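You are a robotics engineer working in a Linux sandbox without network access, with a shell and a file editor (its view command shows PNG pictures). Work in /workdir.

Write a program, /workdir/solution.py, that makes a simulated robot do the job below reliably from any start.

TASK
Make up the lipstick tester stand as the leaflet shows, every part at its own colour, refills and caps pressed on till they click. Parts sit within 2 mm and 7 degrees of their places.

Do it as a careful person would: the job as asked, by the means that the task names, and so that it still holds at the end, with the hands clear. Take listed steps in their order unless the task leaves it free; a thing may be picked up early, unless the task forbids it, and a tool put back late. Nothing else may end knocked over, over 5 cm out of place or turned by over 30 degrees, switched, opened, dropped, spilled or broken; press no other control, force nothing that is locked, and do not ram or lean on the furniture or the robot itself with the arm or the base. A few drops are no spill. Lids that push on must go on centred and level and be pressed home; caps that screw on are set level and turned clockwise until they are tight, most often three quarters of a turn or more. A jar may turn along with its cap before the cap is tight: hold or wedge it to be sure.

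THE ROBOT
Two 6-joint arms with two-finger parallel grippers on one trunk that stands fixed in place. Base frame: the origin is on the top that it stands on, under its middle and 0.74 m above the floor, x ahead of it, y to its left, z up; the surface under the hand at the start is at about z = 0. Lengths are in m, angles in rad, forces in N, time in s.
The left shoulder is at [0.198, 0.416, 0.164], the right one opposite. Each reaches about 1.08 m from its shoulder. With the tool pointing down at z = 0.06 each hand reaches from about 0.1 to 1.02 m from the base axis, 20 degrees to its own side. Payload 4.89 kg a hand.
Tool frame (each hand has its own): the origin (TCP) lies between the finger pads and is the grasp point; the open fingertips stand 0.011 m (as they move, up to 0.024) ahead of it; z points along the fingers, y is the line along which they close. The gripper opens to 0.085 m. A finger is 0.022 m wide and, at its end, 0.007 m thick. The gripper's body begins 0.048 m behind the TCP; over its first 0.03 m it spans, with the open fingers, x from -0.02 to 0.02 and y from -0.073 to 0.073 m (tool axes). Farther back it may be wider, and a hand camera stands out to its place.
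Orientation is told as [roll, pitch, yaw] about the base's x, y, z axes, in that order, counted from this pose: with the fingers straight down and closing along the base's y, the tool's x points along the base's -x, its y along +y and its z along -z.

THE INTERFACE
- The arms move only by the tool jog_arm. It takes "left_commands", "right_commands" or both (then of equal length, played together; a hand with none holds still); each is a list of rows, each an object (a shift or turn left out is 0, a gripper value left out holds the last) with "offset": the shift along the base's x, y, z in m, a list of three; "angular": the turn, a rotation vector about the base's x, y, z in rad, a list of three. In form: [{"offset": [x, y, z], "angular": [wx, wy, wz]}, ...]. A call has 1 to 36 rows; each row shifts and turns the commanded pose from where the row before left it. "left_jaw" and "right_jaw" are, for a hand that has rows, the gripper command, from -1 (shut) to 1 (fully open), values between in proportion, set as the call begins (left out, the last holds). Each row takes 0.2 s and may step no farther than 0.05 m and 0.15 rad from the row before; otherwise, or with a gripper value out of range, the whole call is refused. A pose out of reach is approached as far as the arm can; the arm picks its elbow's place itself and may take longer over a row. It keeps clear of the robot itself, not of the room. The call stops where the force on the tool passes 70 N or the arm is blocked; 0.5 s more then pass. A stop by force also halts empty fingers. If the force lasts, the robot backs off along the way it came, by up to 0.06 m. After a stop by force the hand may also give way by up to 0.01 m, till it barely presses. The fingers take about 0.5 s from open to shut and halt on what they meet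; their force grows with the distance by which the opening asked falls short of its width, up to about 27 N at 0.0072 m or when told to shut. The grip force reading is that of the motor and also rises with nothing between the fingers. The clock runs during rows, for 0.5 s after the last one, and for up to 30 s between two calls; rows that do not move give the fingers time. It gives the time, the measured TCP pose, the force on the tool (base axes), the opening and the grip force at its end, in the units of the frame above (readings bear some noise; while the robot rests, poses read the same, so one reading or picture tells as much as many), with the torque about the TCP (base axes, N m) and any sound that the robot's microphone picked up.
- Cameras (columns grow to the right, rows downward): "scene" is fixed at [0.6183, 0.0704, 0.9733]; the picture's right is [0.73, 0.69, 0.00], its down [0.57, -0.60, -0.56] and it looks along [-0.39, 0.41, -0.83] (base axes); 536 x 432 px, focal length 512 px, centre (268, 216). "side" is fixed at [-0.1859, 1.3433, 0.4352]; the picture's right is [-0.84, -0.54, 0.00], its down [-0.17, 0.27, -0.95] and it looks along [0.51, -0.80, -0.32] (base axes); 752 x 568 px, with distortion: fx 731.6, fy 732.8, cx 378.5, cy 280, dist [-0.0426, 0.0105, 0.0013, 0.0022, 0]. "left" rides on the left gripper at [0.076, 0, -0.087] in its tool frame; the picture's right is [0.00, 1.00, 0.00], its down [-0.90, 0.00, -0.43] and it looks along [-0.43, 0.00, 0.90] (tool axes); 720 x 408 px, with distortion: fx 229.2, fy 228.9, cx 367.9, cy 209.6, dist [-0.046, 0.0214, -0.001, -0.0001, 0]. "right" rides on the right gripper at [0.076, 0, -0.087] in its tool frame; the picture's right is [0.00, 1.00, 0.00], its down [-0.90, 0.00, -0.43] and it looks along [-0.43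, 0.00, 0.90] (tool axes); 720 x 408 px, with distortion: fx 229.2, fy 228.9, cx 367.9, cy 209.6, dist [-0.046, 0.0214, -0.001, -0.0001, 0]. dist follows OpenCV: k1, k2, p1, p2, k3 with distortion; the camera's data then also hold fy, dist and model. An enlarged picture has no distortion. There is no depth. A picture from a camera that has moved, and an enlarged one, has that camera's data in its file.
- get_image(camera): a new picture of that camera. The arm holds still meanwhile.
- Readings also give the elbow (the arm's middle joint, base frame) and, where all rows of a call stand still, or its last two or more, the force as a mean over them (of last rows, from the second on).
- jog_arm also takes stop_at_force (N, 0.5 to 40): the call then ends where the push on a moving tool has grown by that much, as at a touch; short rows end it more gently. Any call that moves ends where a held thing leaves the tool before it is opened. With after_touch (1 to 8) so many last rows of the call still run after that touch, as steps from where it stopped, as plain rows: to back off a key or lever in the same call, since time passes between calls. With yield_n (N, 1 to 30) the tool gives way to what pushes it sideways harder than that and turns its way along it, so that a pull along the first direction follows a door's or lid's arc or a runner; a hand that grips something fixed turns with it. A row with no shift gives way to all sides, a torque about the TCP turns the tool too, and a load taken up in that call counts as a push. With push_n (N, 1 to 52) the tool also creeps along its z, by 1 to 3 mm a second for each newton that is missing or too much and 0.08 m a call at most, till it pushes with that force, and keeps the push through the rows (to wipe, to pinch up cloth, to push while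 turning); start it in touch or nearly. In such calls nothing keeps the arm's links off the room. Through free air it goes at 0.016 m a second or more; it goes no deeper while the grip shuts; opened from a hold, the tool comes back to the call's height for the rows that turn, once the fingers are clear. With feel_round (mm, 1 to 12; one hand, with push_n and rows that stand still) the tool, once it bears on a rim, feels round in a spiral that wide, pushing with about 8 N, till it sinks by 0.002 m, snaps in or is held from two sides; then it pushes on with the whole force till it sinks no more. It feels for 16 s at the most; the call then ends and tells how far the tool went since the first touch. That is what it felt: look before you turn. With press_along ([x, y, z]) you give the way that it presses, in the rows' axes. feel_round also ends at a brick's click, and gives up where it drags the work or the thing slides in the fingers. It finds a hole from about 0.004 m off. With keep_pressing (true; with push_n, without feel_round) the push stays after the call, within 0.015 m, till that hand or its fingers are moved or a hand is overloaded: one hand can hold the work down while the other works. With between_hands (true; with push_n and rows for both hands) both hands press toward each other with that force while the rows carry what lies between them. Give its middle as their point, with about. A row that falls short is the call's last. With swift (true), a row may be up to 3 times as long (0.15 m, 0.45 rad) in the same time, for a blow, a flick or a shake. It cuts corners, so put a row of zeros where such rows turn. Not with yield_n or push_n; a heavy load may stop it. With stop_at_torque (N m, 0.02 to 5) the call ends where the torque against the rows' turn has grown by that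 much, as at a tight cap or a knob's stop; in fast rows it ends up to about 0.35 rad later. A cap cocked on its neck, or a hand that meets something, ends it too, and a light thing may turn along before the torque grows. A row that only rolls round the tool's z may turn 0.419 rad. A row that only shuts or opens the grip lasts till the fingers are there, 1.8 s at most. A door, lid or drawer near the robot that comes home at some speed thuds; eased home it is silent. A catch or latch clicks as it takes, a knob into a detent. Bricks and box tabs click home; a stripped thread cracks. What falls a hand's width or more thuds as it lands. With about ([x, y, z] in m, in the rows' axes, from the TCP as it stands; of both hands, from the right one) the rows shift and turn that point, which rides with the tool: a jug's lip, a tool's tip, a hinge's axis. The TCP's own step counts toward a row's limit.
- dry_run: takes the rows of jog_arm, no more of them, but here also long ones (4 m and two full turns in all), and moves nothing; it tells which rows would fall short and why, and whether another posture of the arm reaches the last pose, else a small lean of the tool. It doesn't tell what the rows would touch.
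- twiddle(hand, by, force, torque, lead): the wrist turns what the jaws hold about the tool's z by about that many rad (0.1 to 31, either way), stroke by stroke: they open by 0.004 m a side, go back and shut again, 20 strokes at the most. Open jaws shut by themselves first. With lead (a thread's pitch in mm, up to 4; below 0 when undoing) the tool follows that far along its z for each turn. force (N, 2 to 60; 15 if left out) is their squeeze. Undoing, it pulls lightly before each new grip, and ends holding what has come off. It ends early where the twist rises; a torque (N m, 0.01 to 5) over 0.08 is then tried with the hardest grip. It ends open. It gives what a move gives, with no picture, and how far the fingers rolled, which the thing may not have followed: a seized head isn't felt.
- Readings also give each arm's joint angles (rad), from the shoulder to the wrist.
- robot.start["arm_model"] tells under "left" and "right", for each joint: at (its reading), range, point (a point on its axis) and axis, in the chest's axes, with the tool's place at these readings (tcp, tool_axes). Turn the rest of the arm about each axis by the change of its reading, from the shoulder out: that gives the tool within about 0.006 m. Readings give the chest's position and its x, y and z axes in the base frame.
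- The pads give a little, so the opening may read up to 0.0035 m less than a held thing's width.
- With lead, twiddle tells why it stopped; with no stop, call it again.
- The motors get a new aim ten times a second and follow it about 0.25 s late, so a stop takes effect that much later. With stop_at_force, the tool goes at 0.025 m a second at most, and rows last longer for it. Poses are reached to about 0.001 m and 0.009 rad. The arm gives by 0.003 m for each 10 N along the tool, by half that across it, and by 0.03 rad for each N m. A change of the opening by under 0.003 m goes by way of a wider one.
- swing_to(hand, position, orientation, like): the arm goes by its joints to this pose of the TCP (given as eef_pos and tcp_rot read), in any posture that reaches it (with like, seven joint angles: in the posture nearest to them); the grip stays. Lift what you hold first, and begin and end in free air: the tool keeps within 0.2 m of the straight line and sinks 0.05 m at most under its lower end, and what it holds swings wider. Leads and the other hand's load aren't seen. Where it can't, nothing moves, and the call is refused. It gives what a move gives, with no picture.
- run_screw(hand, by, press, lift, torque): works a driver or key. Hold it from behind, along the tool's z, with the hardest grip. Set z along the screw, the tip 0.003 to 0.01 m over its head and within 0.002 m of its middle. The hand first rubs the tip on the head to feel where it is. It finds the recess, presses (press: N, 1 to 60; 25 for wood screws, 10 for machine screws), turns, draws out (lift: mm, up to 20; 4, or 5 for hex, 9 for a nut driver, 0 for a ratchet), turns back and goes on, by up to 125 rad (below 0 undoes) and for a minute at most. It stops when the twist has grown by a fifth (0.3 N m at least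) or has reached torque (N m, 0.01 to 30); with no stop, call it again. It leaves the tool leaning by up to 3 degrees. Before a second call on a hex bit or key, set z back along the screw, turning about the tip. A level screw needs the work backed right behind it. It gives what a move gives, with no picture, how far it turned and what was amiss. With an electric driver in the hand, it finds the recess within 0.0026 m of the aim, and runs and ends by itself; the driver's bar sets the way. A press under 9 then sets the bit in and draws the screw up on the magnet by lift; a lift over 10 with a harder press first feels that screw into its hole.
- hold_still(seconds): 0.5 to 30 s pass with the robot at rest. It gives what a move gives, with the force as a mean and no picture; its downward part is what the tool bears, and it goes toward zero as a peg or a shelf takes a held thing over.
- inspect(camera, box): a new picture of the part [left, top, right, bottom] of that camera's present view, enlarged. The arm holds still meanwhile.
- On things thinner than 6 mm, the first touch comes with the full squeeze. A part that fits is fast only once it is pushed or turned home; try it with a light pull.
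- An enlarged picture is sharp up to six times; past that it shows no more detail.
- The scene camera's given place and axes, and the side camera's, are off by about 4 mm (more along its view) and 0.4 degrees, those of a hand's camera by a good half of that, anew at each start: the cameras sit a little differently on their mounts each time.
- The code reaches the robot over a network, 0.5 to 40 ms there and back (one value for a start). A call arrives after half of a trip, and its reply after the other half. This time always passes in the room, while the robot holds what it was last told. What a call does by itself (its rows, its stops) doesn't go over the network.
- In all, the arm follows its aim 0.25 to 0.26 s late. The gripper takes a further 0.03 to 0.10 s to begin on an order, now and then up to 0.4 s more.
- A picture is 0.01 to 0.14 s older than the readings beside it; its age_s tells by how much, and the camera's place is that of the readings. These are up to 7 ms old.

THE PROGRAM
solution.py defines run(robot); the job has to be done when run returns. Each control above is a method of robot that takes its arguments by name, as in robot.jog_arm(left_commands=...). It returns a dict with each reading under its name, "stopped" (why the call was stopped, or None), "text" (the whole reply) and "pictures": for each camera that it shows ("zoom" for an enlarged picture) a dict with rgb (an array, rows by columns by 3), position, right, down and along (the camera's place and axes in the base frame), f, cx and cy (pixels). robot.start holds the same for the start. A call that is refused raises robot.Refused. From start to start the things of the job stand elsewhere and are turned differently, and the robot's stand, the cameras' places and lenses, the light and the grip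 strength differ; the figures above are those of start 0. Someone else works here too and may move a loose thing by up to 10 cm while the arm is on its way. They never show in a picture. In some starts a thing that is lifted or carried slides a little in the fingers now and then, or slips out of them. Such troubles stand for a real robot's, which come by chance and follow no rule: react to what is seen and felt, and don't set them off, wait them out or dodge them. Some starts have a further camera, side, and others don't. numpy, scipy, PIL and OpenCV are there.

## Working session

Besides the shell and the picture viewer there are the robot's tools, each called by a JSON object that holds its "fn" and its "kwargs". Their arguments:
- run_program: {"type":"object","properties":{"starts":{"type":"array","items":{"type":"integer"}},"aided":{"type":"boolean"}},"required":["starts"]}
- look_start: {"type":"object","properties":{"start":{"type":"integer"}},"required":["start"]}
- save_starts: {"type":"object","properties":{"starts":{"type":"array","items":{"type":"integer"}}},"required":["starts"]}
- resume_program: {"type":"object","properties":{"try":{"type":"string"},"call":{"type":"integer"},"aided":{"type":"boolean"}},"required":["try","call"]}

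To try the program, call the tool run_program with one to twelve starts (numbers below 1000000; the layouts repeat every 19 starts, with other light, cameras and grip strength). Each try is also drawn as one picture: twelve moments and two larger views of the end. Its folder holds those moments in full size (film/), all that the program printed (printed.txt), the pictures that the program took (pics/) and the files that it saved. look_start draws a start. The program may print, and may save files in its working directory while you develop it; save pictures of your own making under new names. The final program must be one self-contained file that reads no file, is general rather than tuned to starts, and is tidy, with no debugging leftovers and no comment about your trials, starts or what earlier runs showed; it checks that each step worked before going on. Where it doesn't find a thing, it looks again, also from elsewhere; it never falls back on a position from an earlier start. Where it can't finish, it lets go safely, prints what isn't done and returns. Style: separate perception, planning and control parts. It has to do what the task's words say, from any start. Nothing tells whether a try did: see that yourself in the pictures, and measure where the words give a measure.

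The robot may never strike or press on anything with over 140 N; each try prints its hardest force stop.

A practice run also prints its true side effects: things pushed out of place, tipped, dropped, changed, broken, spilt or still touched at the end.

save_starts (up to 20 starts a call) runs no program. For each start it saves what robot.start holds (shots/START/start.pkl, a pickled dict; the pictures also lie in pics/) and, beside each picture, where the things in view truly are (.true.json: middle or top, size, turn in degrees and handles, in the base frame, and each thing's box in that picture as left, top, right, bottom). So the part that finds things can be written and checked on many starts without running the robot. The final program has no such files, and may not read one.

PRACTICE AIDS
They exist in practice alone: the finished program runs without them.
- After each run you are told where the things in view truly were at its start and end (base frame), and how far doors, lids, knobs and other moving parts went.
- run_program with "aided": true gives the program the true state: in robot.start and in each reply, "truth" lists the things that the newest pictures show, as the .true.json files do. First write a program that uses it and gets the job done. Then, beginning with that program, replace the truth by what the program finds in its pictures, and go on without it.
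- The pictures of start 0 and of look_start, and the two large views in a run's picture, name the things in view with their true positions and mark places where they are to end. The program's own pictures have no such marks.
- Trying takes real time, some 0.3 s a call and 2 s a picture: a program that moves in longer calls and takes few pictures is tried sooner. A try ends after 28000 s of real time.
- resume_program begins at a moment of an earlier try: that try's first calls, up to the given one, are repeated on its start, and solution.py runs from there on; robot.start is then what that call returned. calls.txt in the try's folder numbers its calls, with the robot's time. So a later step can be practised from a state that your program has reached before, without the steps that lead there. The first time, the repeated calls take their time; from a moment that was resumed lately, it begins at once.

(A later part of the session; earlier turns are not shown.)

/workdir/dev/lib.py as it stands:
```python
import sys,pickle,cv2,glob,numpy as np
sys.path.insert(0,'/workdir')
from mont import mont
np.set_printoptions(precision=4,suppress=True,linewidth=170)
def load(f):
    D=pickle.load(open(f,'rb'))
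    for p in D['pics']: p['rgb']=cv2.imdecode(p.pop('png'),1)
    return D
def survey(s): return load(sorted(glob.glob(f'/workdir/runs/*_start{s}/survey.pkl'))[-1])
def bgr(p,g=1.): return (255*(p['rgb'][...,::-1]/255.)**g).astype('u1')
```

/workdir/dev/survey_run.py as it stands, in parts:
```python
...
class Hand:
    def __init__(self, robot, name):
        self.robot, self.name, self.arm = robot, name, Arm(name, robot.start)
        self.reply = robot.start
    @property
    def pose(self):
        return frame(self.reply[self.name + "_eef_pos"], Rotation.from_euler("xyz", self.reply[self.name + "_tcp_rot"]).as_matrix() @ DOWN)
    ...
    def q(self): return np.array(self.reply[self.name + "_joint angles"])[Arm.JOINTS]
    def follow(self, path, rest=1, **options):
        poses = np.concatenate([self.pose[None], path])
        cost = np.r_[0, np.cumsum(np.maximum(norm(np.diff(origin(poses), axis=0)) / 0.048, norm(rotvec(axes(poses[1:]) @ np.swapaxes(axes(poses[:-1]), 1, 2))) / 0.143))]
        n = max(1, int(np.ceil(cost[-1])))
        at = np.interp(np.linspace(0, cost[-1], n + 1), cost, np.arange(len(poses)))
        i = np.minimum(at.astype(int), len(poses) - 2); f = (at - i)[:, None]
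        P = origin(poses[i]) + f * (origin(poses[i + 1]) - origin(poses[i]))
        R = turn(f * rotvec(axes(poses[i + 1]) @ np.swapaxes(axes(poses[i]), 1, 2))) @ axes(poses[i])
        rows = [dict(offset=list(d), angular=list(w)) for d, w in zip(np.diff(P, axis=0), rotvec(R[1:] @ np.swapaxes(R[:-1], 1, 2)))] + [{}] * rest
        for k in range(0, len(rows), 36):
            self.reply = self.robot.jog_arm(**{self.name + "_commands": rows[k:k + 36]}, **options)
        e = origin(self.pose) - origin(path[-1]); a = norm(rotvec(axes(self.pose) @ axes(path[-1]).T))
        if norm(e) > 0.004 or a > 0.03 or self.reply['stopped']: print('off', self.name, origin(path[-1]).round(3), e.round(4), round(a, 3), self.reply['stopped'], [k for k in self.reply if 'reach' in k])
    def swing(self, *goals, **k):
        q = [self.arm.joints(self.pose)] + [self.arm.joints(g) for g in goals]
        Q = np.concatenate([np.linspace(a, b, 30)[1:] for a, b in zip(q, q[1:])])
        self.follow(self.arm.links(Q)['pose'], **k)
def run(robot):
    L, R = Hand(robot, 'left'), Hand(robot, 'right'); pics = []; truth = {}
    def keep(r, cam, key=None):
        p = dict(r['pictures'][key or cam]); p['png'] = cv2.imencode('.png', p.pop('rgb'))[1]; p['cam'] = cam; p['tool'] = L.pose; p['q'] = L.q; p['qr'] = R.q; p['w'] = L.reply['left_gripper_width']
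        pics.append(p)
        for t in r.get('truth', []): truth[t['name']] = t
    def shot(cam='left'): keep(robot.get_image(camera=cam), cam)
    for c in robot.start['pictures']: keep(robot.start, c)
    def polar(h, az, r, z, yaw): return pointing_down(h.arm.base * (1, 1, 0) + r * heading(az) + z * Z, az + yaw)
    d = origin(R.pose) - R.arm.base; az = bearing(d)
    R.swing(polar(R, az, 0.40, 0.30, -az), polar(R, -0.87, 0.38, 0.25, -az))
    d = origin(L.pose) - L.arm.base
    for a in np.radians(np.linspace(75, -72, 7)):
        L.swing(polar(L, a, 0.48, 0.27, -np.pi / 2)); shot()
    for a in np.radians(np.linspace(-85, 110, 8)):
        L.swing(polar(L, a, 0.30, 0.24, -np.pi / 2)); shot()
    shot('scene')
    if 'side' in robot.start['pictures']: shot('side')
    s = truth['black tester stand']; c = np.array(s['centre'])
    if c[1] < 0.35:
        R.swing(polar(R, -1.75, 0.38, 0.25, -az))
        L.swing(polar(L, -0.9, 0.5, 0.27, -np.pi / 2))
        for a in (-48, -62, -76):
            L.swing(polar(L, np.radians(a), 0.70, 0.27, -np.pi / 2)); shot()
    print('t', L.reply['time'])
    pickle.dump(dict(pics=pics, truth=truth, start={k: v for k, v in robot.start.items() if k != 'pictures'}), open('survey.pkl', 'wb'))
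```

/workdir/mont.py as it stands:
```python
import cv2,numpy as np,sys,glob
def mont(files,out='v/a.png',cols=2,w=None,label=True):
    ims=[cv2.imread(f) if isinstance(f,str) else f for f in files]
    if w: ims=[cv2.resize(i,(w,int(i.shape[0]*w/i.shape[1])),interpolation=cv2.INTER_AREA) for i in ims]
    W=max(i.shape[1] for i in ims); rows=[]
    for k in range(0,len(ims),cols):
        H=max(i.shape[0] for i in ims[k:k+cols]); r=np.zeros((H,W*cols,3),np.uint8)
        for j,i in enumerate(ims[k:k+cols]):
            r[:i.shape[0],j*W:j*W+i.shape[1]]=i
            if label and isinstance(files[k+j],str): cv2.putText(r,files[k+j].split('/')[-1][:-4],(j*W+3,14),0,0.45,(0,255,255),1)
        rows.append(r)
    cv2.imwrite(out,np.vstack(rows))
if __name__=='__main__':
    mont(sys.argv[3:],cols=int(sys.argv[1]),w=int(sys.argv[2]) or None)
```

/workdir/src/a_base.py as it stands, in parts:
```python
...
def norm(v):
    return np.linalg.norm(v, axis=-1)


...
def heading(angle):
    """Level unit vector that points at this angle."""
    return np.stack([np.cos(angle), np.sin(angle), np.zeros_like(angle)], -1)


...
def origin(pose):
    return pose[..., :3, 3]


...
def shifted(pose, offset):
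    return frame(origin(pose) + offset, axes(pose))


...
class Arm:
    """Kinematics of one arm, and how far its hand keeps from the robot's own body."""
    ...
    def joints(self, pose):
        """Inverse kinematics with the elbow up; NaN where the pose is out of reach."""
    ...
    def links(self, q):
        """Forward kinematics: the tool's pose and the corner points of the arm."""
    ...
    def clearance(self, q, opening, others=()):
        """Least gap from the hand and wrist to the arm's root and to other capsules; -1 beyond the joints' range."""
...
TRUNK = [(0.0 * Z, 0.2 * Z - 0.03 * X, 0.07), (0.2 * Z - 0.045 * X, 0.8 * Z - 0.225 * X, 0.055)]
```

```bash
cd /workdir; python3 - <<'E'
import re
s=open('dev/survey_run.py').read()
s=s.replace("        self.reply = robot.start\n","        self.reply = robot.start; self.aim = self.pose; self.log = []\n")
s=s.replace("poses = np.concatenate([self.pose[None], path])","poses = np.concatenate([self.aim[None], path]); self.aim = path[-1]")
s=s.replace("def follow(self, path, rest=1, **options):","def follow(self, path, rest=1, slow=1, tag='', **options):")
s=s.replace("n = max(1, int(np.ceil(cost[-1])))","n = max(1, int(np.ceil(cost[-1]*slow)))")
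s=s.replace("        e = origin(self.pose)","        self.log.append((tag, self.aim, self.pose, self.q, self.reply[self.name+'_force']))\n        e = origin(self.pose)")
s=s.replace("norm(e) > 0.004","norm(e) > 0.008")
s=s.replace("q = [self.arm.joints(self.pose)]","q = [self.arm.joints(self.aim)]")
s=s.replace("    R.swing(polar(R, az, 0.40, 0.30, -az), polar(R, -0.87, 0.38, 0.25, -az))\n","""    q0 = R.q; q2 = np.array([0.5, 0, 1.05, 2.62, np.pi/2, q0[5]]); q1 = q2.copy(); q1[0] = q0[0]; q1[3] = 1.05+0.6
    R.swing(R.arm.links(q1)['pose'], R.arm.links(q2)['pose'])
""")
i=s.index("    s = truth['black"); j=s.index("    print('t'")
s=s[:i]+"""    a = 0.6; H = polar(L, a, 0.30, 0.26, -np.pi / 2); L.swing(H, tag='hover')
    L.follow(shifted(H, -0.06 * Z)[None], tag='down')
    for name, d in (('tan', heading(a + np.pi / 2)), ('rad', heading(a))):
        for sg in (1, -1):
            for k in range(7): L.follow(shifted(L.aim, sg * 0.0006 * d)[None], rest=0, tag=name)
    for k in range(4): L.follow(shifted(L.aim, -0.005 * Z)[None], rest=0, tag='z')
    for k in range(3): L.follow(shifted(L.aim, -0.01 * Z)[None], rest=0, tag='zslow', stop_at_force=20)
    L.follow(L.aim[None], rest=10, tag='wait')
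    for k in range(4):
        c = L.aim; L.follow(shifted(c, 0.03 * Z + 0.02 * heading(k * 1.7))[None], rest=0, tag='away')
        L.follow(c[None], rest=0, slow=1 + 3 * (k % 2), tag='back%d' % (k % 2))
"""+s[j:]
s=s.replace("dict(pics=pics,","dict(log=L.log, pics=pics,")
open('dev/survey_run.py','w').write(s)
E
cat src/a_base.py dev/survey_run.py > solution.py; python3 -c "
import solution,pickle,numpy as np
from solution import *
st=pickle.load(open('shots/15/start.pkl','rb')); a=Arm('right',st)
for q in ([0,0,1.05,1.65,1.57,0],[.5,0,1.05,2.62,1.57,0]): k=a.links(np.array(q)); print(origin(k['pose']),k['wrist1'],a.clearance(np.array(q),.085,TRUNK))
"
```

```text
[ 0.61928044 -0.28591166  0.64063523] [ 0.40005736 -0.41313899  0.78400381] 0.3595095141424032
[ 0.50663628 -0.02319469  0.8837916 ] [ 0.35509113 -0.25095895  0.78400381] 0.35881751083806496
```

{"fn": "run_program", "kwargs": {"starts": [10,11,12,13,14,15,16,17,18,7], "aided": true}}

```text
start 10: the program ran to its end; ended at 67 s after 79 calls; force stops 0; side effects: none; picture: runs/010_start10/film.png
truly, at the start (base frame, m): black tester stand middle [0.183, 0.663, 0.013], turned -57.0 degrees; red lipstick case middle [0.3, 0.822, 0.018], turned 141.0 degrees; orange lipstick case middle [0.477, 0.929, 0.018], turned -123.0 degrees; pink lipstick case middle [0.223, 0.847, 0.018], turned -56.0 degrees; purple lipstick case middle [0.185, 0.457, 0.018], turned 85.0 degrees; cream header sign middle [0.412, 0.288, 0.055], turned -87.0 degrees; red lipstick refill middle [0.257, 0.257, 0.039], turned -90.0 degrees; red-topped cap middle [0.397, 0.881, 0.024], turned -101.0 degrees; orange lipstick refill middle [0.181, 0.316, 0.009], turned 53.0 degrees; orange-topped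 cap middle [0.326, 0.876, 0.024], turned 56.0 degrees; pink lipstick refill middle [0.305, 0.257, 0.039], turned -90.0 degrees; pink-topped cap middle [0.359, 0.749, 0.024], turned 34.0 degrees; purple lipstick refill middle [0.312, 0.506, 0.031], turned 45.0 degrees; purple-topped cap middle [0.416, 0.607, 0.024], turned 9.0 degrees; leaflet middle [0.639, 0.025, 0.133], turned -90.0 degrees; spray pump middle [0.355, 0.13, 0.057], turned -90.0 degrees
truly, at the end (base frame, m): black tester stand middle [0.183, 0.663, 0.013], turned -57.0 degrees; red lipstick case middle [0.3, 0.822, 0.018], turned 141.0 degrees; orange lipstick case middle [0.477, 0.929, 0.018], turned -123.0 degrees; pink lipstick case middle [0.223, 0.847, 0.018], turned -56.0 degrees; purple lipstick case middle [0.185, 0.457, 0.018], turned 85.0 degrees; cream header sign middle [0.412, 0.288, 0.055], turned -87.0 degrees; red lipstick refill middle [0.257, 0.257, 0.039], turned -90.0 degrees; red-topped cap middle [0.397, 0.881, 0.024], turned -101.0 degrees; orange lipstick refill middle [0.181, 0.316, 0.009], turned 53.0 degrees; orange-topped cap middle [0.326, 0.876, 0.024], turned 56.0 degrees; pink lipstick refill middle [0.305, 0.257, 0.039], turned -90.0 degrees; pink-topped cap middle [0.359, 0.749, 0.024], turned 34.0 degrees; purple lipstick refill middle [0.312, 0.506, 0.031], turned 45.0 degrees; purple-topped cap middle [0.416, 0.607, 0.024], turned 9.0 degrees; leaflet middle [0.576, 0.604, 0.133], turned -87.0 degrees; refill holder middle [0.281, 0.281, 0.014], turned -90.0 degrees
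t 66.9

start 11: the program ran to its end; ended at 67 s after 79 calls; force stops 0; side effects: none; picture: runs/010_start11/film.png
truly, at the start (base frame, m): black tester stand middle [0.254, 0.664, 0.013], turned 109.0 degrees; red lipstick case middle [0.393, 0.678, 0.018], turned -98.0 degrees; orange lipstick case middle [0.135, 0.574, 0.018], turned -136.0 degrees; pink lipstick case middle [0.449, 0.701, 0.018], turned 105.0 degrees; purple lipstick case middle [0.302, 0.492, 0.018], turned -44.0 degrees; cream header sign middle [0.462, 0.314, 0.055], turned -87.0 degrees; red lipstick refill middle [0.171, 0.239, 0.031], turned -154.0 degrees; red-topped cap middle [0.5, 0.873, 0.024], turned 125.0 degrees; orange lipstick refill middle [0.376, 0.52, 0.031], turned 57.0 degrees; orange-topped cap middle [0.328, 0.826, 0.024], turned -25.0 degrees; pink lipstick refill middle [0.301, 0.204, 0.031], turned 38.0 degrees; pink-topped cap middle [0.257, 0.856, 0.024], turned -74.0 degrees; purple lipstick refill middle [0.284, 0.344, 0.039], turned -90.0 degrees; purple-topped cap middle [0.373, 0.806, 0.024], turned -162.0 degrees; spray pump middle [0.355, 0.13, 0.057], turned -90.0 degrees; leaflet middle [0.639, 0.025, 0.133], turned -90.0 degrees
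truly, at the end (base frame, m): black tester stand middle [0.254, 0.664, 0.013], turned 109.0 degrees; red lipstick case middle [0.393, 0.678, 0.018], turned -98.0 degrees; orange lipstick case middle [0.135, 0.574, 0.018], turned -136.0 degrees; pink lipstick case middle [0.449, 0.701, 0.018], turned 105.0 degrees; purple lipstick case middle [0.302, 0.492, 0.018], turned -44.0 degrees; cream header sign middle [0.462, 0.314, 0.055], turned -87.0 degrees; red lipstick refill middle [0.171, 0.239, 0.031], turned -154.0 degrees; red-topped cap middle [0.5, 0.873, 0.024], turned 125.0 degrees; orange lipstick refill middle [0.376, 0.52, 0.031], turned 57.0 degrees; orange-topped cap middle [0.328, 0.826, 0.024], turned -25.0 degrees; pink lipstick refill middle [0.301, 0.204, 0.031], turned 38.0 degrees; pink-topped cap middle [0.257, 0.856, 0.024], turned -74.0 degrees; purple lipstick refill middle [0.284, 0.344, 0.039], turned -90.0 degrees; purple-topped cap middle [0.373, 0.806, 0.024], turned -162.0 degrees; refill holder middle [0.26, 0.32, 0.014], turned -90.0 degrees; leaflet middle [0.617, 0.617, 0.133], turned -90.0 degrees
t 67.2

start 12: the program ran to its end; ended at 69 s after 79 calls; force stops 0; side effects: none; picture: runs/010_start12/film.png
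truly, at the start (base frame, m): black tester stand middle [0.269, 0.546, 0.013], turned -108.0 degrees; red lipstick case middle [0.171, 0.704, 0.018], turned -12.0 degrees; orange lipstick case middle [0.397, 0.802, 0.018], turned -30.0 degrees; pink lipstick case middle [0.304, 0.871, 0.018], turned -71.0 degrees; purple lipstick case middle [0.106, 0.638, 0.018], turned -9.0 degrees; cream header sign middle [0.383, 0.293, 0.055], turned -80.0 degrees; red lipstick refill middle [0.09, 0.266, 0.031], turned -101.0 degrees; red-topped cap middle [0.418, 0.921, 0.024], turned 105.0 degrees; orange lipstick refill middle [0.134, 0.317, 0.031], turned -135.0 degrees; orange-topped cap middle [0.273, 0.825, 0.024], turned -6.0 degrees; pink lipstick refill middle [0.177, 0.221, 0.031], turned -90.0 degrees; pink-topped cap middle [0.387, 0.855, 0.024], turned -129.0 degrees; purple lipstick refill middle [0.335, 0.345, 0.018], turned -13.0 degrees; purple-topped cap middle [0.366, 0.722, 0.024], turned -10.0 degrees; spray pump middle [0.355, 0.13, 0.057], turned -90.0 degrees; pump holder middle [0.355, 0.13, 0.041], turned -90.0 degrees
truly, at the end (base frame, m): black tester stand middle [0.269, 0.546, 0.013], turned -108.0 degrees; red lipstick case middle [0.171, 0.704, 0.018], turned -12.0 degrees; orange lipstick case middle [0.397, 0.802, 0.018], turned -30.0 degrees; pink lipstick case middle [0.304, 0.871, 0.018], turned -71.0 degrees; purple lipstick case middle [0.106, 0.638, 0.018], turned -9.0 degrees; cream header sign middle [0.383, 0.293, 0.055], turned -80.0 degrees; red lipstick refill middle [0.09, 0.266, 0.031], turned -101.0 degrees; red-topped cap middle [0.418, 0.921, 0.024], turned 105.0 degrees; orange lipstick refill middle [0.134, 0.317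, 0.031], turned -135.0 degrees; orange-topped cap middle [0.273, 0.825, 0.024], turned -6.0 degrees; pink lipstick refill middle [0.177, 0.221, 0.031], turned -90.0 degrees; pink-topped cap middle [0.387, 0.855, 0.024], turned -129.0 degrees; purple lipstick refill middle [0.335, 0.345, 0.018], turned -13.0 degrees; purple-topped cap middle [0.366, 0.722, 0.024], turned -10.0 degrees; leaflet middle [0.597, 0.507, 0.133], turned -90.0 degrees; refill holder middle [0.256, 0.322, 0.014], turned -87.0 degrees
t 69.0

start 13: the program ran to its end; ended at 69 s after 79 calls; force stops 0; side effects: none; picture: runs/010_start13/film.png
truly, at the start (base frame, m): black tester stand middle [0.242, 0.665, 0.013], turned -90.0 degrees; red lipstick case middle [0.359, 0.595, 0.018], turned 31.0 degrees; orange lipstick case middle [0.143, 0.746, 0.018], turned 101.0 degrees; pink lipstick case middle [0.527, 0.881, 0.018], turned 11.0 degrees; purple lipstick case middle [0.426, 0.664, 0.018], turned -140.0 degrees; cream header sign middle [0.392, 0.301, 0.055], turned -89.0 degrees; red lipstick refill middle [0.334, 0.241, 0.031], turned 151.0 degrees; red-topped cap middle [0.205, 0.886, 0.024], turned 115.0 degrees; orange lipstick refill middle [0.217, 0.44, 0.031], turned 69.0 degrees; orange-topped cap middle [0.397, 0.827, 0.024], turned 140.0 degrees; pink lipstick refill middle [0.166, 0.259, 0.039], turned -122.0 degrees; pink-topped cap middle [0.345, 0.737, 0.024], turned -87.0 degrees; purple lipstick refill middle [0.192, 0.299, 0.039], turned -122.0 degrees; purple-topped cap middle [0.352, 0.864, 0.024], turned -69.0 degrees; spray pump middle [0.355, 0.13, 0.057], turned -90.0 degrees; pump holder middle [0.355, 0.13, 0.041], turned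 -90.0 degrees
truly, at the end (base frame, m): black tester stand middle [0.242, 0.665, 0.013], turned -90.0 degrees; red lipstick case middle [0.359, 0.595, 0.018], turned 31.0 degrees; orange lipstick case middle [0.143, 0.746, 0.018], turned 101.0 degrees; pink lipstick case middle [0.527, 0.881, 0.018], turned 11.0 degrees; purple lipstick case middle [0.426, 0.664, 0.018], turned -140.0 degrees; cream header sign middle [0.392, 0.301, 0.055], turned -89.0 degrees; red lipstick refill middle [0.334, 0.241, 0.031], turned 151.0 degrees; red-topped cap middle [0.205, 0.886, 0.024], turned 115.0 degrees; orange lipstick refill middle [0.217, 0.44, 0.031], turned 69.0 degrees; orange-topped cap middle [0.397, 0.827, 0.024], turned 140.0 degrees; pink lipstick refill middle [0.166, 0.259, 0.039], turned -122.0 degrees; pink-topped cap middle [0.345, 0.737, 0.024], turned -87.0 degrees; purple lipstick refill middle [0.192, 0.299, 0.039], turned -122.0 degrees; purple-topped cap middle [0.352, 0.864, 0.024], turned -69.0 degrees; leaflet middle [0.576, 0.491, 0.133], turned -90.0 degrees; slotted sign holder middle [0.392, 0.301, 0.009], turned -89.0 degrees
t 69.1

start 14: the program ran to its end; ended at 66 s after 79 calls; force stops 0; side effects: none; picture: runs/010_start14/film.png
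truly, at the start (base frame, m): black tester stand middle [0.291, 0.635, 0.013], turned -100.0 degrees; red lipstick case middle [0.506, 0.904, 0.018], turned 122.0 degrees; orange lipstick case middle [0.262, 0.492, 0.018], turned 99.0 degrees; pink lipstick case middle [0.18, 0.627, 0.018], turned -75.0 degrees; purple lipstick case middle [0.392, 0.57, 0.018], turned 47.0 degrees; cream header sign middle [0.375, 0.385, 0.055], turned -103.0 degrees; red lipstick refill middle [0.1, 0.298, 0.031], turned -107.0 degrees; red-topped cap middle [0.356, 0.929, 0.024], turned -132.0 degrees; orange lipstick refill middle [0.177, 0.405, 0.031], turned 82.0 degrees; orange-topped cap middle [0.216, 0.815, 0.024], turned -111.0 degrees; pink lipstick refill middle [0.238, 0.235, 0.031], turned 78.0 degrees; pink-topped cap middle [0.312, 0.813, 0.024], turned -115.0 degrees; purple lipstick refill middle [0.221, 0.441, 0.031], turned -78.0 degrees; purple-topped cap middle [0.401, 0.758, 0.024], turned -2.0 degrees; spray pump middle [0.355, 0.13, 0.057], turned -90.0 degrees; pump holder middle [0.355, 0.13, 0.041], turned -90.0 degrees
truly, at the end (base frame, m): black tester stand middle [0.291, 0.635, 0.013], turned -100.0 degrees; red lipstick case middle [0.506, 0.904, 0.018], turned 122.0 degrees; orange lipstick case middle [0.262, 0.492, 0.018], turned 99.0 degrees; pink lipstick case middle [0.18, 0.627, 0.018], turned -75.0 degrees; purple lipstick case middle [0.392, 0.57, 0.018], turned 47.0 degrees; cream header sign middle [0.375, 0.385, 0.055], turned -103.0 degrees; red lipstick refill middle [0.1, 0.298, 0.031], turned -107.0 degrees; red-topped cap middle [0.356, 0.929, 0.024], turned -132.0 degrees; orange lipstick refill middle [0.177, 0.405,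 0.031], turned 82.0 degrees; orange-topped cap middle [0.216, 0.815, 0.024], turned -111.0 degrees; pink lipstick refill middle [0.238, 0.235, 0.031], turned 78.0 degrees; pink-topped cap middle [0.312, 0.813, 0.024], turned -115.0 degrees; purple lipstick refill middle [0.221, 0.441, 0.031], turned -78.0 degrees; purple-topped cap middle [0.401, 0.758, 0.024], turned -2.0 degrees; slotted sign holder middle [0.375, 0.385, 0.009], turned -103.0 degrees; leaflet middle [0.586, 0.523, 0.133], turned -74.0 degrees
t 66.3

start 15: the program ran to its end; ended at 68 s after 79 calls; force stops 0; side effects: none; picture: runs/010_start15/film.png
truly, at the start (base frame, m): black tester stand middle [0.143, 0.691, 0.013], turned 124.0 degrees; red lipstick case middle [0.308, 0.688, 0.018], turned 147.0 degrees; orange lipstick case middle [0.121, 0.883, 0.018], turned -39.0 degrees; pink lipstick case middle [0.297, 0.884, 0.018], turned 23.0 degrees; purple lipstick case middle [0.481, 0.83, 0.018], turned -31.0 degrees; cream header sign middle [0.406, 0.317, 0.055], turned -91.0 degrees; red lipstick refill middle [0.155, 0.272, 0.039], turned -76.0 degrees; red-topped cap middle [0.327, 0.784, 0.024], turned 177.0 degrees; orange lipstick refill middle [0.256, 0.42, 0.031], turned -104.0 degrees; orange-topped cap middle [0.219, 0.878, 0.024], turned 46.0 degrees; pink lipstick refill middle [0.265, 0.329, 0.031], turned 0.0 degrees; pink-topped cap middle [0.361, 0.687, 0.024], turned -87.0 degrees; purple lipstick refill middle [0.361, 0.433, 0.031], turned -59.0 degrees; purple-topped cap middle [0.41, 0.777, 0.024], turned 11.0 degrees; supply carton middle [0.655, -0.405, 0.055], turned -96.0 degrees; supply carton middle [0.465, -0.485, 0.045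], turned -86.0 degrees
truly, at the end (base frame, m): black tester stand middle [0.143, 0.691, 0.013], turned 124.0 degrees; red lipstick case middle [0.308, 0.688, 0.018], turned 147.0 degrees; orange lipstick case middle [0.121, 0.883, 0.018], turned -39.0 degrees; pink lipstick case middle [0.297, 0.884, 0.018], turned 23.0 degrees; purple lipstick case middle [0.481, 0.83, 0.018], turned -31.0 degrees; cream header sign middle [0.406, 0.317, 0.055], turned -91.0 degrees; red-topped cap middle [0.327, 0.784, 0.024], turned 177.0 degrees; orange lipstick refill middle [0.256, 0.42, 0.031], turned -104.0 degrees; orange-topped cap middle [0.219, 0.878, 0.024], turned 46.0 degrees; pink lipstick refill middle [0.265, 0.329, 0.031], turned 0.0 degrees; pink-topped cap middle [0.361, 0.687, 0.024], turned -87.0 degrees; purple lipstick refill middle [0.361, 0.433, 0.031], turned -59.0 degrees; purple-topped cap middle [0.41, 0.777, 0.024], turned 11.0 degrees; leaflet middle [0.555, 0.522, 0.133], turned -87.0 degrees; slotted sign holder middle [0.406, 0.317, 0.009], turned -91.0 degrees; refill holder middle [0.172, 0.302, 0.014], turned -76.0 degrees
t 68.1

start 16: the program ran to its end; ended at 67 s after 79 calls; force stops 0; side effects: none; picture: runs/010_start16/film.png
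truly, at the start (base frame, m): black tester stand middle [0.302, 0.65, 0.013], turned -13.0 degrees; red lipstick case middle [0.138, 0.604, 0.018], turned -92.0 degrees; orange lipstick case middle [0.243, 0.806, 0.018], turned -29.0 degrees; pink lipstick case middle [0.043, 0.763, 0.018], turned -166.0 degrees; purple lipstick case middle [0.136, 0.821, 0.018], turned -148.0 degrees; cream header sign middle [0.471, 0.31, 0.055], turned -110.0 degrees; red lipstick refill middle [0.117, 0.225, 0.031], turned -16.0 degrees; red-topped cap middle [0.343, 0.844, 0.024], turned -104.0 degrees; orange lipstick refill middle [0.173, 0.316, 0.031], turned 26.0 degrees; orange-topped cap middle [0.425, 0.759, 0.024], turned -106.0 degrees; pink lipstick refill middle [0.282, 0.229, 0.031], turned 109.0 degrees; pink-topped cap middle [0.342, 0.757, 0.024], turned 80.0 degrees; purple lipstick refill middle [0.321, 0.362, 0.039], turned -26.0 degrees; purple-topped cap middle [0.448, 0.608, 0.024], turned 20.0 degrees; spray pump middle [0.355, 0.13, 0.057], turned -90.0 degrees; leaflet middle [0.639, 0.025, 0.133], turned -90.0 degrees
truly, at the end (base frame, m): black tester stand middle [0.302, 0.65, 0.013], turned -13.0 degrees; red lipstick case middle [0.138, 0.604, 0.018], turned -92.0 degrees; orange lipstick case middle [0.243, 0.806, 0.018], turned -29.0 degrees; pink lipstick case middle [0.043, 0.763, 0.018], turned -166.0 degrees; purple lipstick case middle [0.136, 0.821, 0.018], turned -148.0 degrees; cream header sign middle [0.471, 0.31, 0.055], turned -110.0 degrees; red lipstick refill middle [0.117, 0.225, 0.031], turned -16.0 degrees; red-topped cap middle [0.343, 0.844, 0.024], turned -104.0 degrees; orange lipstick refill middle [0.173, 0.316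, 0.031], turned 26.0 degrees; orange-topped cap middle [0.425, 0.759, 0.024], turned -106.0 degrees; pink lipstick refill middle [0.282, 0.229, 0.031], turned 109.0 degrees; pink-topped cap middle [0.342, 0.757, 0.024], turned 80.0 degrees; purple lipstick refill middle [0.321, 0.362, 0.039], turned -26.0 degrees; purple-topped cap middle [0.448, 0.608, 0.024], turned 20.0 degrees; refill holder middle [0.263, 0.361, 0.014], turned -93.0 degrees; leaflet middle [0.633, 0.64, 0.133], turned -89.0 degrees
t 67.4

start 17: the program ran to its end; ended at 69 s after 79 calls; force stops 0; side effects: none; picture: runs/010_start17/film.png
truly, at the start (base frame, m): black tester stand middle [0.25, 0.615, 0.013], turned -86.0 degrees; red lipstick case middle [0.526, 0.85, 0.018], turned 145.0 degrees; orange lipstick case middle [0.438, 0.566, 0.018], turned 111.0 degrees; pink lipstick case middle [0.216, 0.759, 0.018], turned -146.0 degrees; purple lipstick case middle [0.409, 0.731, 0.018], turned 31.0 degrees; cream header sign middle [0.431, 0.219, 0.055], turned -97.0 degrees; red lipstick refill middle [0.161, 0.309, 0.031], turned 71.0 degrees; red-topped cap middle [0.415, 0.792, 0.024], turned -157.0 degrees; orange lipstick refill middle [0.187, 0.409, 0.031], turned -148.0 degrees; orange-topped cap middle [0.319, 0.752, 0.024], turned 89.0 degrees; pink lipstick refill middle [0.294, 0.203, 0.039], turned -83.0 degrees; pink-topped cap middle [0.374, 0.68, 0.024], turned 2.0 degrees; purple lipstick refill middle [0.33, 0.429, 0.031], turned -33.0 degrees; purple-topped cap middle [0.375, 0.635, 0.024], turned 159.0 degrees; spray pump middle [0.355, 0.08, 0.057], turned -90.0 degrees; pump holder middle [0.355, 0.08, 0.041], turned -90.0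 degrees
truly, at the end (base frame, m): black tester stand middle [0.25, 0.615, 0.013], turned -86.0 degrees; red lipstick case middle [0.526, 0.85, 0.018], turned 145.0 degrees; orange lipstick case middle [0.438, 0.566, 0.018], turned 111.0 degrees; pink lipstick case middle [0.216, 0.759, 0.018], turned -146.0 degrees; purple lipstick case middle [0.409, 0.731, 0.018], turned 31.0 degrees; cream header sign middle [0.431, 0.219, 0.055], turned -97.0 degrees; red lipstick refill middle [0.161, 0.309, 0.031], turned 71.0 degrees; red-topped cap middle [0.415, 0.792, 0.024], turned -157.0 degrees; orange lipstick refill middle [0.187, 0.409, 0.031], turned -148.0 degrees; orange-topped cap middle [0.319, 0.752, 0.024], turned 89.0 degrees; pink-topped cap middle [0.374, 0.68, 0.024], turned 2.0 degrees; purple lipstick refill middle [0.33, 0.429, 0.031], turned -33.0 degrees; purple-topped cap middle [0.375, 0.635, 0.024], turned 159.0 degrees; leaflet middle [0.63, 0.572, 0.133], turned -90.0 degrees; refill holder middle [0.267, 0.224, 0.014], turned -83.0 degrees; slotted sign holder middle [0.431, 0.219, 0.009], turned -97.0 degrees
t 69.2

start 18: the program ran to its end; ended at 71 s after 79 calls; force stops 0; side effects: none; picture: runs/010_start18/film.png
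truly, at the start (base frame, m): black tester stand middle [0.259, 0.584, 0.013], turned 6.0 degrees; red lipstick case middle [0.156, 0.799, 0.018], turned 45.0 degrees; orange lipstick case middle [0.205, 0.693, 0.018], turned -4.0 degrees; pink lipstick case middle [0.325, 0.876, 0.018], turned 86.0 degrees; purple lipstick case middle [0.435, 0.704, 0.018], turned 178.0 degrees; cream header sign middle [0.394, 0.33, 0.055], turned -97.0 degrees; red lipstick refill middle [0.288, 0.242, 0.031], turned 180.0 degrees; red-topped cap middle [0.314, 0.708, 0.024], turned -129.0 degrees; orange lipstick refill middle [0.041, 0.553, 0.009], turned -132.0 degrees; orange-topped cap middle [0.397, 0.864, 0.024], turned -151.0 degrees; pink lipstick refill middle [0.306, 0.361, 0.039], turned -75.0 degrees; pink-topped cap middle [0.261, 0.793, 0.024], turned 4.0 degrees; purple lipstick refill middle [0.293, 0.408, 0.039], turned -75.0 degrees; purple-topped cap middle [0.358, 0.805, 0.024], turned 98.0 degrees; leaflet middle [0.639, 0.025, 0.133], turned -90.0 degrees; spray pump middle [0.355, 0.13, 0.057], turned -90.0 degrees
truly, at the end (base frame, m): black tester stand middle [0.259, 0.584, 0.013], turned 6.0 degrees; red lipstick case middle [0.156, 0.799, 0.018], turned 45.0 degrees; orange lipstick case middle [0.205, 0.693, 0.018], turned -4.0 degrees; pink lipstick case middle [0.325, 0.876, 0.018], turned 86.0 degrees; purple lipstick case middle [0.435, 0.704, 0.018], turned 178.0 degrees; cream header sign middle [0.394, 0.33, 0.055], turned -97.0 degrees; red-topped cap middle [0.314, 0.708, 0.024], turned -129.0 degrees; orange lipstick refill middle [0.041, 0.553, 0.009], turned -132.0 degrees; orange-topped cap middle [0.397, 0.864, 0.024], turned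 -151.0 degrees; pink lipstick refill middle [0.306, 0.361, 0.039], turned -75.0 degrees; pink-topped cap middle [0.261, 0.793, 0.024], turned 4.0 degrees; purple lipstick refill middle [0.293, 0.408, 0.039], turned -75.0 degrees; purple-topped cap middle [0.358, 0.805, 0.024], turned 98.0 degrees; refill holder middle [0.276, 0.378, 0.014], turned -75.0 degrees; slotted sign holder middle [0.394, 0.33, 0.009], turned -97.0 degrees; leaflet middle [0.614, 0.54, 0.133], turned -89.0 degrees
t 71.3

start 7: the program ran to its end; ended at 68 s after 79 calls; force stops 0; side effects: none; picture: runs/010_start7/film.png
truly, at the start (base frame, m): black tester stand middle [0.289, 0.63, 0.013], turned 1.0 degrees; red lipstick case middle [0.355, 0.888, 0.018], turned -10.0 degrees; orange lipstick case middle [0.48, 0.561, 0.018], turned -136.0 degrees; pink lipstick case middle [0.295, 0.806, 0.018], turned 34.0 degrees; purple lipstick case middle [0.228, 0.772, 0.018], turned -51.0 degrees; cream header sign middle [0.414, 0.37, 0.055], turned -111.0 degrees; red lipstick refill middle [0.14, 0.3, 0.031], turned -109.0 degrees; red-topped cap middle [0.478, 0.918, 0.024], turned 40.0 degrees; orange lipstick refill middle [0.193, 0.454, 0.031], turned -76.0 degrees; orange-topped cap middle [0.461, 0.755, 0.024], turned -98.0 degrees; pink lipstick refill middle [0.338, 0.385, 0.031], turned 76.0 degrees; pink-topped cap middle [0.34, 0.789, 0.024], turned -12.0 degrees; purple lipstick refill middle [0.29, 0.395, 0.031], turned -150.0 degrees; purple-topped cap middle [0.408, 0.816, 0.024], turned 13.0 degrees; spray pump middle [0.355, 0.13, 0.057], turned -90.0 degrees; pump holder middle [0.355, 0.13, 0.041], turned -90.0 degrees
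truly, at the end (base frame, m): black tester stand middle [0.289, 0.63, 0.013], turned 1.0 degrees; red lipstick case middle [0.355, 0.888, 0.018], turned -10.0 degrees; orange lipstick case middle [0.48, 0.561, 0.018], turned -136.0 degrees; pink lipstick case middle [0.295, 0.806, 0.018], turned 34.0 degrees; purple lipstick case middle [0.228, 0.772, 0.018], turned -51.0 degrees; cream header sign middle [0.414, 0.37, 0.055], turned -111.0 degrees; red lipstick refill middle [0.14, 0.3, 0.031], turned -109.0 degrees; red-topped cap middle [0.478, 0.918, 0.024], turned 40.0 degrees; orange lipstick refill middle [0.193, 0.454, 0.031], turned -76.0 degrees; orange-topped cap middle [0.461, 0.755, 0.024], turned -98.0 degrees; pink lipstick refill middle [0.338, 0.385, 0.031], turned 76.0 degrees; pink-topped cap middle [0.34, 0.789, 0.024], turned -12.0 degrees; purple lipstick refill middle [0.29, 0.395, 0.031], turned -150.0 degrees; purple-topped cap middle [0.408, 0.816, 0.024], turned 13.0 degrees; slotted sign holder middle [0.414, 0.37, 0.009], turned -111.0 degrees; refill holder middle [0.26, 0.32, 0.014], turned -90.0 degrees
t 67.5
```

```bash
cd /workdir; python3 - <<'E'
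import sys; sys.path.insert(0,'dev')
from lib import *
from solution import *
a=0.6; B=np.array([heading(a),heading(a+np.pi/2),Z])
out={}
for s in (7,10,11,12,13,14,15,16,17,18):
    D=pickle.load(open(f'runs/010_start{s}/survey.pkl','rb')); arm=Arm('left',D['start'])
    E=np.array([B@(origin(p)-origin(c)) for t,c,p,q,f in D['log']])*1000
    Q=np.array([arm.joints(p)-arm.joints(c) for t,c,p,q,f in D['log']])*1000
    print(s,'survey rms',np.sqrt((E[:15]**2).mean(0)).round(1),'q mean',Q[:15].mean(0).round(1),'sd',Q[:15].std(0).round(1))
    out[s]=(E,Q,[l[0] for l in D['log']])
for i in range(15,len(E)): print('%-6s'%out[7][2][i],*[' '.join('%5.1f'%v for v in np.r_[out[s][0][i],out[s][1][i]])+' |' for s in (7,13)])
E
```

```text
7 survey rms [1.6 2.2 1.9] q mean [-2.3 -2.2 -2.2 -4.5 -0.3 -2.2] sd [5.8 7.4 3.9 7.8 1.9 7.1]
10 survey rms [0.6 1.  0.6] q mean [-1.2 -1.9  2.   1.3  0.  -1.4] sd [2.2 3.2 2.5 2.8 1.6 3.8]
11 survey rms [1.1 1.1 1.2] q mean [ 0.2 -1.1  1.6  1.2 -0.2 -0.3] sd [3.2 3.6 4.5 3.4 1.4 4.5]
12 survey rms [1.4 1.2 1.2] q mean [-0.7 -1.2  1.5 -1.2  0.4 -0. ] sd [3.2 3.3 3.1 4.  1.9 3.4]
13 survey rms [1.5 2.2 1.6] q mean [-2.3 -0.7 -0.9 -2.6 -0.2 -1.7] sd [4.5 6.3 4.7 5.2 1.5 5.7]
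14 survey rms [1.1 1.8 1. ] q mean [-3.6 -2.9  2.4 -0.3 -0.6 -4.1] sd [4.2 3.3 3.  4.  2.  4.9]
15 survey rms [1.  1.1 0.9] q mean [-0.9 -0.7 -1.4 -3.6  0.6 -1.7] sd [3.1 3.1 3.4 3.1 2.1 3.8]
16 survey rms [1.7 1.2 0.8] q mean [-3.  -2.5  0.3 -2.  -1.6 -2.5] sd [6.2 3.6 3.1 3.2 2.6 7. ]
17 survey rms [1.3 1.  1. ] q mean [-1.   0.   0.2 -1.  -0.3 -1.5] sd [2.9 2.4 3.  2.9 2.9 2.7]
18 survey rms [1.2 0.9 1.2] q mean [-1.4 -0.6  1.9  0.9  0.2 -2.1] sd [4.  4.3 3.1 3.1 2.1 4.1]
hover   -0.4  -0.8   0.9   6.8   0.1  -2.2  -1.7   5.4   8.6 |  -1.0   1.0   1.1  -4.3  -4.9  -0.0  -2.2   0.9  -9.5 |
down    -0.7   0.2   0.8   1.5  -1.5  -1.5  -3.5   3.6   3.3 |  -0.7   0.2  -0.4  -2.8  -3.7   3.1   1.2  -0.9  -6.0 |
tan     -1.3   0.5   0.6  -0.7  -3.3  -0.2  -4.0   3.6   1.1 |  -0.6   0.6  -0.5  -3.8  -3.5   3.3   1.6  -0.9  -7.0 |
tan     -0.1   1.0   0.6  -0.3   1.1  -2.1  -1.5   3.6   1.5 |  -0.6   1.1  -0.3  -5.6  -3.4   2.7   1.1  -0.9  -8.8 |
tan     -0.1   0.4   0.6   1.7   1.0  -2.1  -1.5   3.6   3.5 |   0.8   1.4  -0.4  -4.3   1.5   0.9   4.1  -0.9  -7.5 |
tan      0.2   1.0   0.5   0.4   2.1  -2.4  -0.7   3.6   2.2 |   0.7   0.8  -0.4  -2.1   1.2   1.0   4.0  -0.9  -5.4 |
tan      0.2   0.3   0.5   2.6   1.9  -2.3  -0.8   3.6   4.4 |   0.8   0.2  -0.4  -0.3   1.4   0.9   4.1  -0.9  -3.5 |
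tan      0.3  -0.2  -0.4   4.2   3.0  -0.4   2.2   3.6   6.0 |  -0.3   1.3  -0.7  -5.7  -1.9   3.2   3.0  -0.9  -8.9 |
tan      1.1  -0.2   0.4   5.6   5.0  -3.4   1.2   3.6   7.4 |   0.1   1.7  -0.4  -6.1  -0.7   1.8   2.9  -0.9  -9.3 |
tan      1.1   0.4   0.4   3.6   5.1  -3.4   1.2   3.6   5.4 |   0.0   1.2   0.4  -4.9  -1.7   0.2   0.2  -0.9  -8.1 |
tan      1.4  -0.1   0.4   5.8   6.3  -3.9   1.9   3.6   7.6 |   0.1   0.7   0.4  -3.0  -1.5   0.1   0.4  -0.9  -6.2 |
tan      1.4   0.7   0.4   3.3   6.2  -3.9   1.8   3.6   5.1 |   0.9   0.3   1.4  -0.3   0.5  -3.4  -1.2  -0.9  -3.5 |
tan      1.8   0.3   0.3   5.1   7.9  -4.4   3.0   3.6   6.9 |   0.9   0.9   1.5  -2.3   0.4  -3.6  -1.5  -0.9  -5.5 |
tan      1.1   0.4   0.5   3.8   5.1  -3.7   0.9   3.6   5.6 |   0.3  -0.1   1.1  -0.1  -1.3  -1.8  -1.4  -0.9  -3.3 |
tan      0.1   0.4   0.3   1.9   1.8  -1.7  -0.4   3.6   3.7 |   0.2   0.0   0.6  -0.6  -1.4  -0.5  -0.1  -0.9  -3.8 |
tan      0.1   1.0   0.3  -0.0   1.8  -1.7  -0.4   3.6   1.8 |   0.5   0.5  -0.5  -1.8   0.5   1.6   3.8  -0.9  -5.0 |
rad     -0.5   1.0   0.3  -1.0  -0.3  -0.8  -1.5   3.6   0.8 |   0.7   0.3  -0.3  -0.7   1.2   0.7   3.7  -0.9  -3.9 |
rad     -0.1   1.4   0.2  -1.7   1.2  -1.2  -0.4   3.6   0.1 |   0.0   0.4  -0.3  -2.0  -1.2   1.8   2.4  -0.9  -5.2 |
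rad     -0.2   0.5   0.4   1.1   0.5  -1.4  -1.3   3.6   2.9 |   1.1   0.1  -0.4   0.9   2.7   0.3   4.8  -0.9  -2.3 |
rad     -0.2   0.1  -0.7   2.7   1.6   1.0   2.1   3.6   4.5 |   0.5   0.1  -0.4  -0.4   0.4   1.4   3.5  -0.9  -3.6 |
rad     -0.4   0.2   0.0   1.8   0.1  -0.2  -0.5   3.6   3.6 |  -0.2   0.0   0.8  -1.2  -2.8  -0.4  -1.4  -0.9  -4.4 |
rad     -1.0   0.2   0.0   0.8  -2.0   0.8  -1.7   3.6   2.6 |  -0.7   1.4   0.5  -6.6  -4.3   1.1  -1.4  -0.9  -9.8 |
rad     -0.8   0.7   0.8  -0.5  -1.7  -1.4  -3.7   3.6   1.3 |  -0.1   0.9   0.5  -3.9  -2.1   0.1  -0.2  -0.9  -7.1 |
rad     -0.2   0.7   0.8   0.5   0.3  -2.4  -2.5   3.6   2.3 |   0.4   1.4  -0.6  -4.8   0.3   1.9   4.0  -0.9  -8.0 |
rad     -0.1   1.7   0.9  -2.6   0.5  -2.7  -2.7   3.6  -0.8 |   0.1   1.2  -0.5  -5.3  -2.4   3.3   4.5  -1.8  -8.5 |
rad     -0.3   1.0   0.8  -0.5   0.1  -2.3  -2.6   3.6   1.3 |   0.5   0.2   0.4  -0.6  -0.0  -0.6   1.2  -0.9  -3.8 |
rad      0.4   1.1   0.8   0.3   2.4  -3.3  -1.4   3.6   2.1 |  -0.0   0.1   0.5  -1.2  -2.0   0.1  -0.2  -0.9  -4.4 |
rad      1.0   1.1   0.8   1.3   4.5  -4.2  -0.2   3.6   3.1 |   0.6   0.1   0.5  -0.3   0.1  -0.9   1.0  -0.9  -3.5 |
rad      0.3   1.2   1.1  -0.5   1.7  -3.8  -2.5   3.6   1.3 |   0.2   0.2   0.5  -1.3  -1.4  -0.2   0.2  -0.9  -4.5 |
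rad      0.9   1.2   1.1   0.5   3.8  -4.7  -1.3   3.6   2.3 |  -0.0   0.5   0.4  -2.5  -1.9   0.3   0.1  -0.9  -5.7 |
z        0.3   0.9   1.7   0.9   1.6  -5.3  -4.2   3.6   2.7 |  -0.2   0.5  -0.2  -3.0  -2.3   2.0   1.5  -0.9  -6.2 |
z        0.3   0.9   0.1   0.6   2.5  -1.5   0.6   3.6   2.4 |   0.0   1.4   0.0  -5.6  -1.5   1.1   1.4  -0.9  -8.8 |
z       -0.3   1.8  -0.4  -3.0   1.2   0.4   1.1   3.6  -1.2 |  -0.0   1.2   0.1  -4.9  -1.7   1.0   1.1  -0.9  -8.1 |
z        0.4   0.8  -0.3   1.2   3.6  -0.9   2.2   3.6   3.0 |  -0.3   1.3  -0.3  -5.7  -2.4   2.4   1.7  -0.9  -8.9 |
zslow   -0.2   0.4   0.6   1.5   0.3  -1.9  -2.0   3.6   3.3 |  -0.1   0.7   0.4  -3.4  -2.5   0.5  -0.2  -0.9  -6.6 |
zslow   -0.0   0.3   0.5   2.2   0.9  -1.9  -1.4   3.6   4.0 |  -0.1   0.8  -0.6  -3.5  -1.1   2.6   3.3  -0.9  -6.7 |
zslow   -0.0   0.3  -0.9   2.2   2.8   1.0   3.4   3.6   4.0 |   0.0   1.8  -0.1  -6.8  -1.3   1.4   1.8  -0.9 -10.0 |
wait    -0.1   0.2  -0.7   2.4   2.3   0.7   2.6   3.6   4.2 |  -0.0   1.7   0.0  -6.6  -1.7   1.3   1.4  -0.9  -9.8 |
away    -1.2   1.3  -2.2  -1.2  -0.0   6.0   6.1   5.4   0.6 |  -0.5   2.3   1.3  -7.1  -4.7  -0.5  -2.5   1.0 -10.3 |
back0   -1.3  -0.5  -2.3   1.2  -1.6   7.4   6.6   1.8   3.0 |   0.0   1.8   0.7  -9.2  -4.1   0.7  -0.8  -3.6 -12.4 |
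away    -1.5  -0.1  -0.9  -0.9  -4.5   4.8   1.3   1.8   0.9 |   0.7   1.6   1.6  -6.9  -1.9  -2.7  -2.1  -3.7 -10.1 |
back1   -0.1   0.2   0.5   2.4   0.7  -1.8  -1.6   3.6   4.2 |  -0.0   1.4   1.2  -5.4  -3.4  -1.3  -2.8  -0.9  -8.6 |
away    -1.3   0.9   0.9  -4.2  -7.3   1.3  -2.8   1.6  -2.4 |  -1.2   3.4   0.6 -17.7 -10.6   4.1  -0.5  -3.6 -20.9 |
back0    2.2  -0.9  -0.4  10.9  12.8  -5.8   3.8   4.9  12.7 |   0.6   2.6   2.1  -6.9   0.9  -6.7  -7.6   0.9 -10.1 |
away    -0.1  -1.5  -3.5   9.2   3.9   8.1  14.0   4.6  12.0 |  -0.3   2.1   1.6  -7.2  -5.5  -0.9  -2.8   0.6 -10.4 |
back1   -1.4   0.2  -1.7  -0.7  -1.2   5.0   2.9   2.7   1.1 |  -0.2   1.0  -0.6  -5.6  -0.7   2.0   1.2  -2.2  -8.8 |
```

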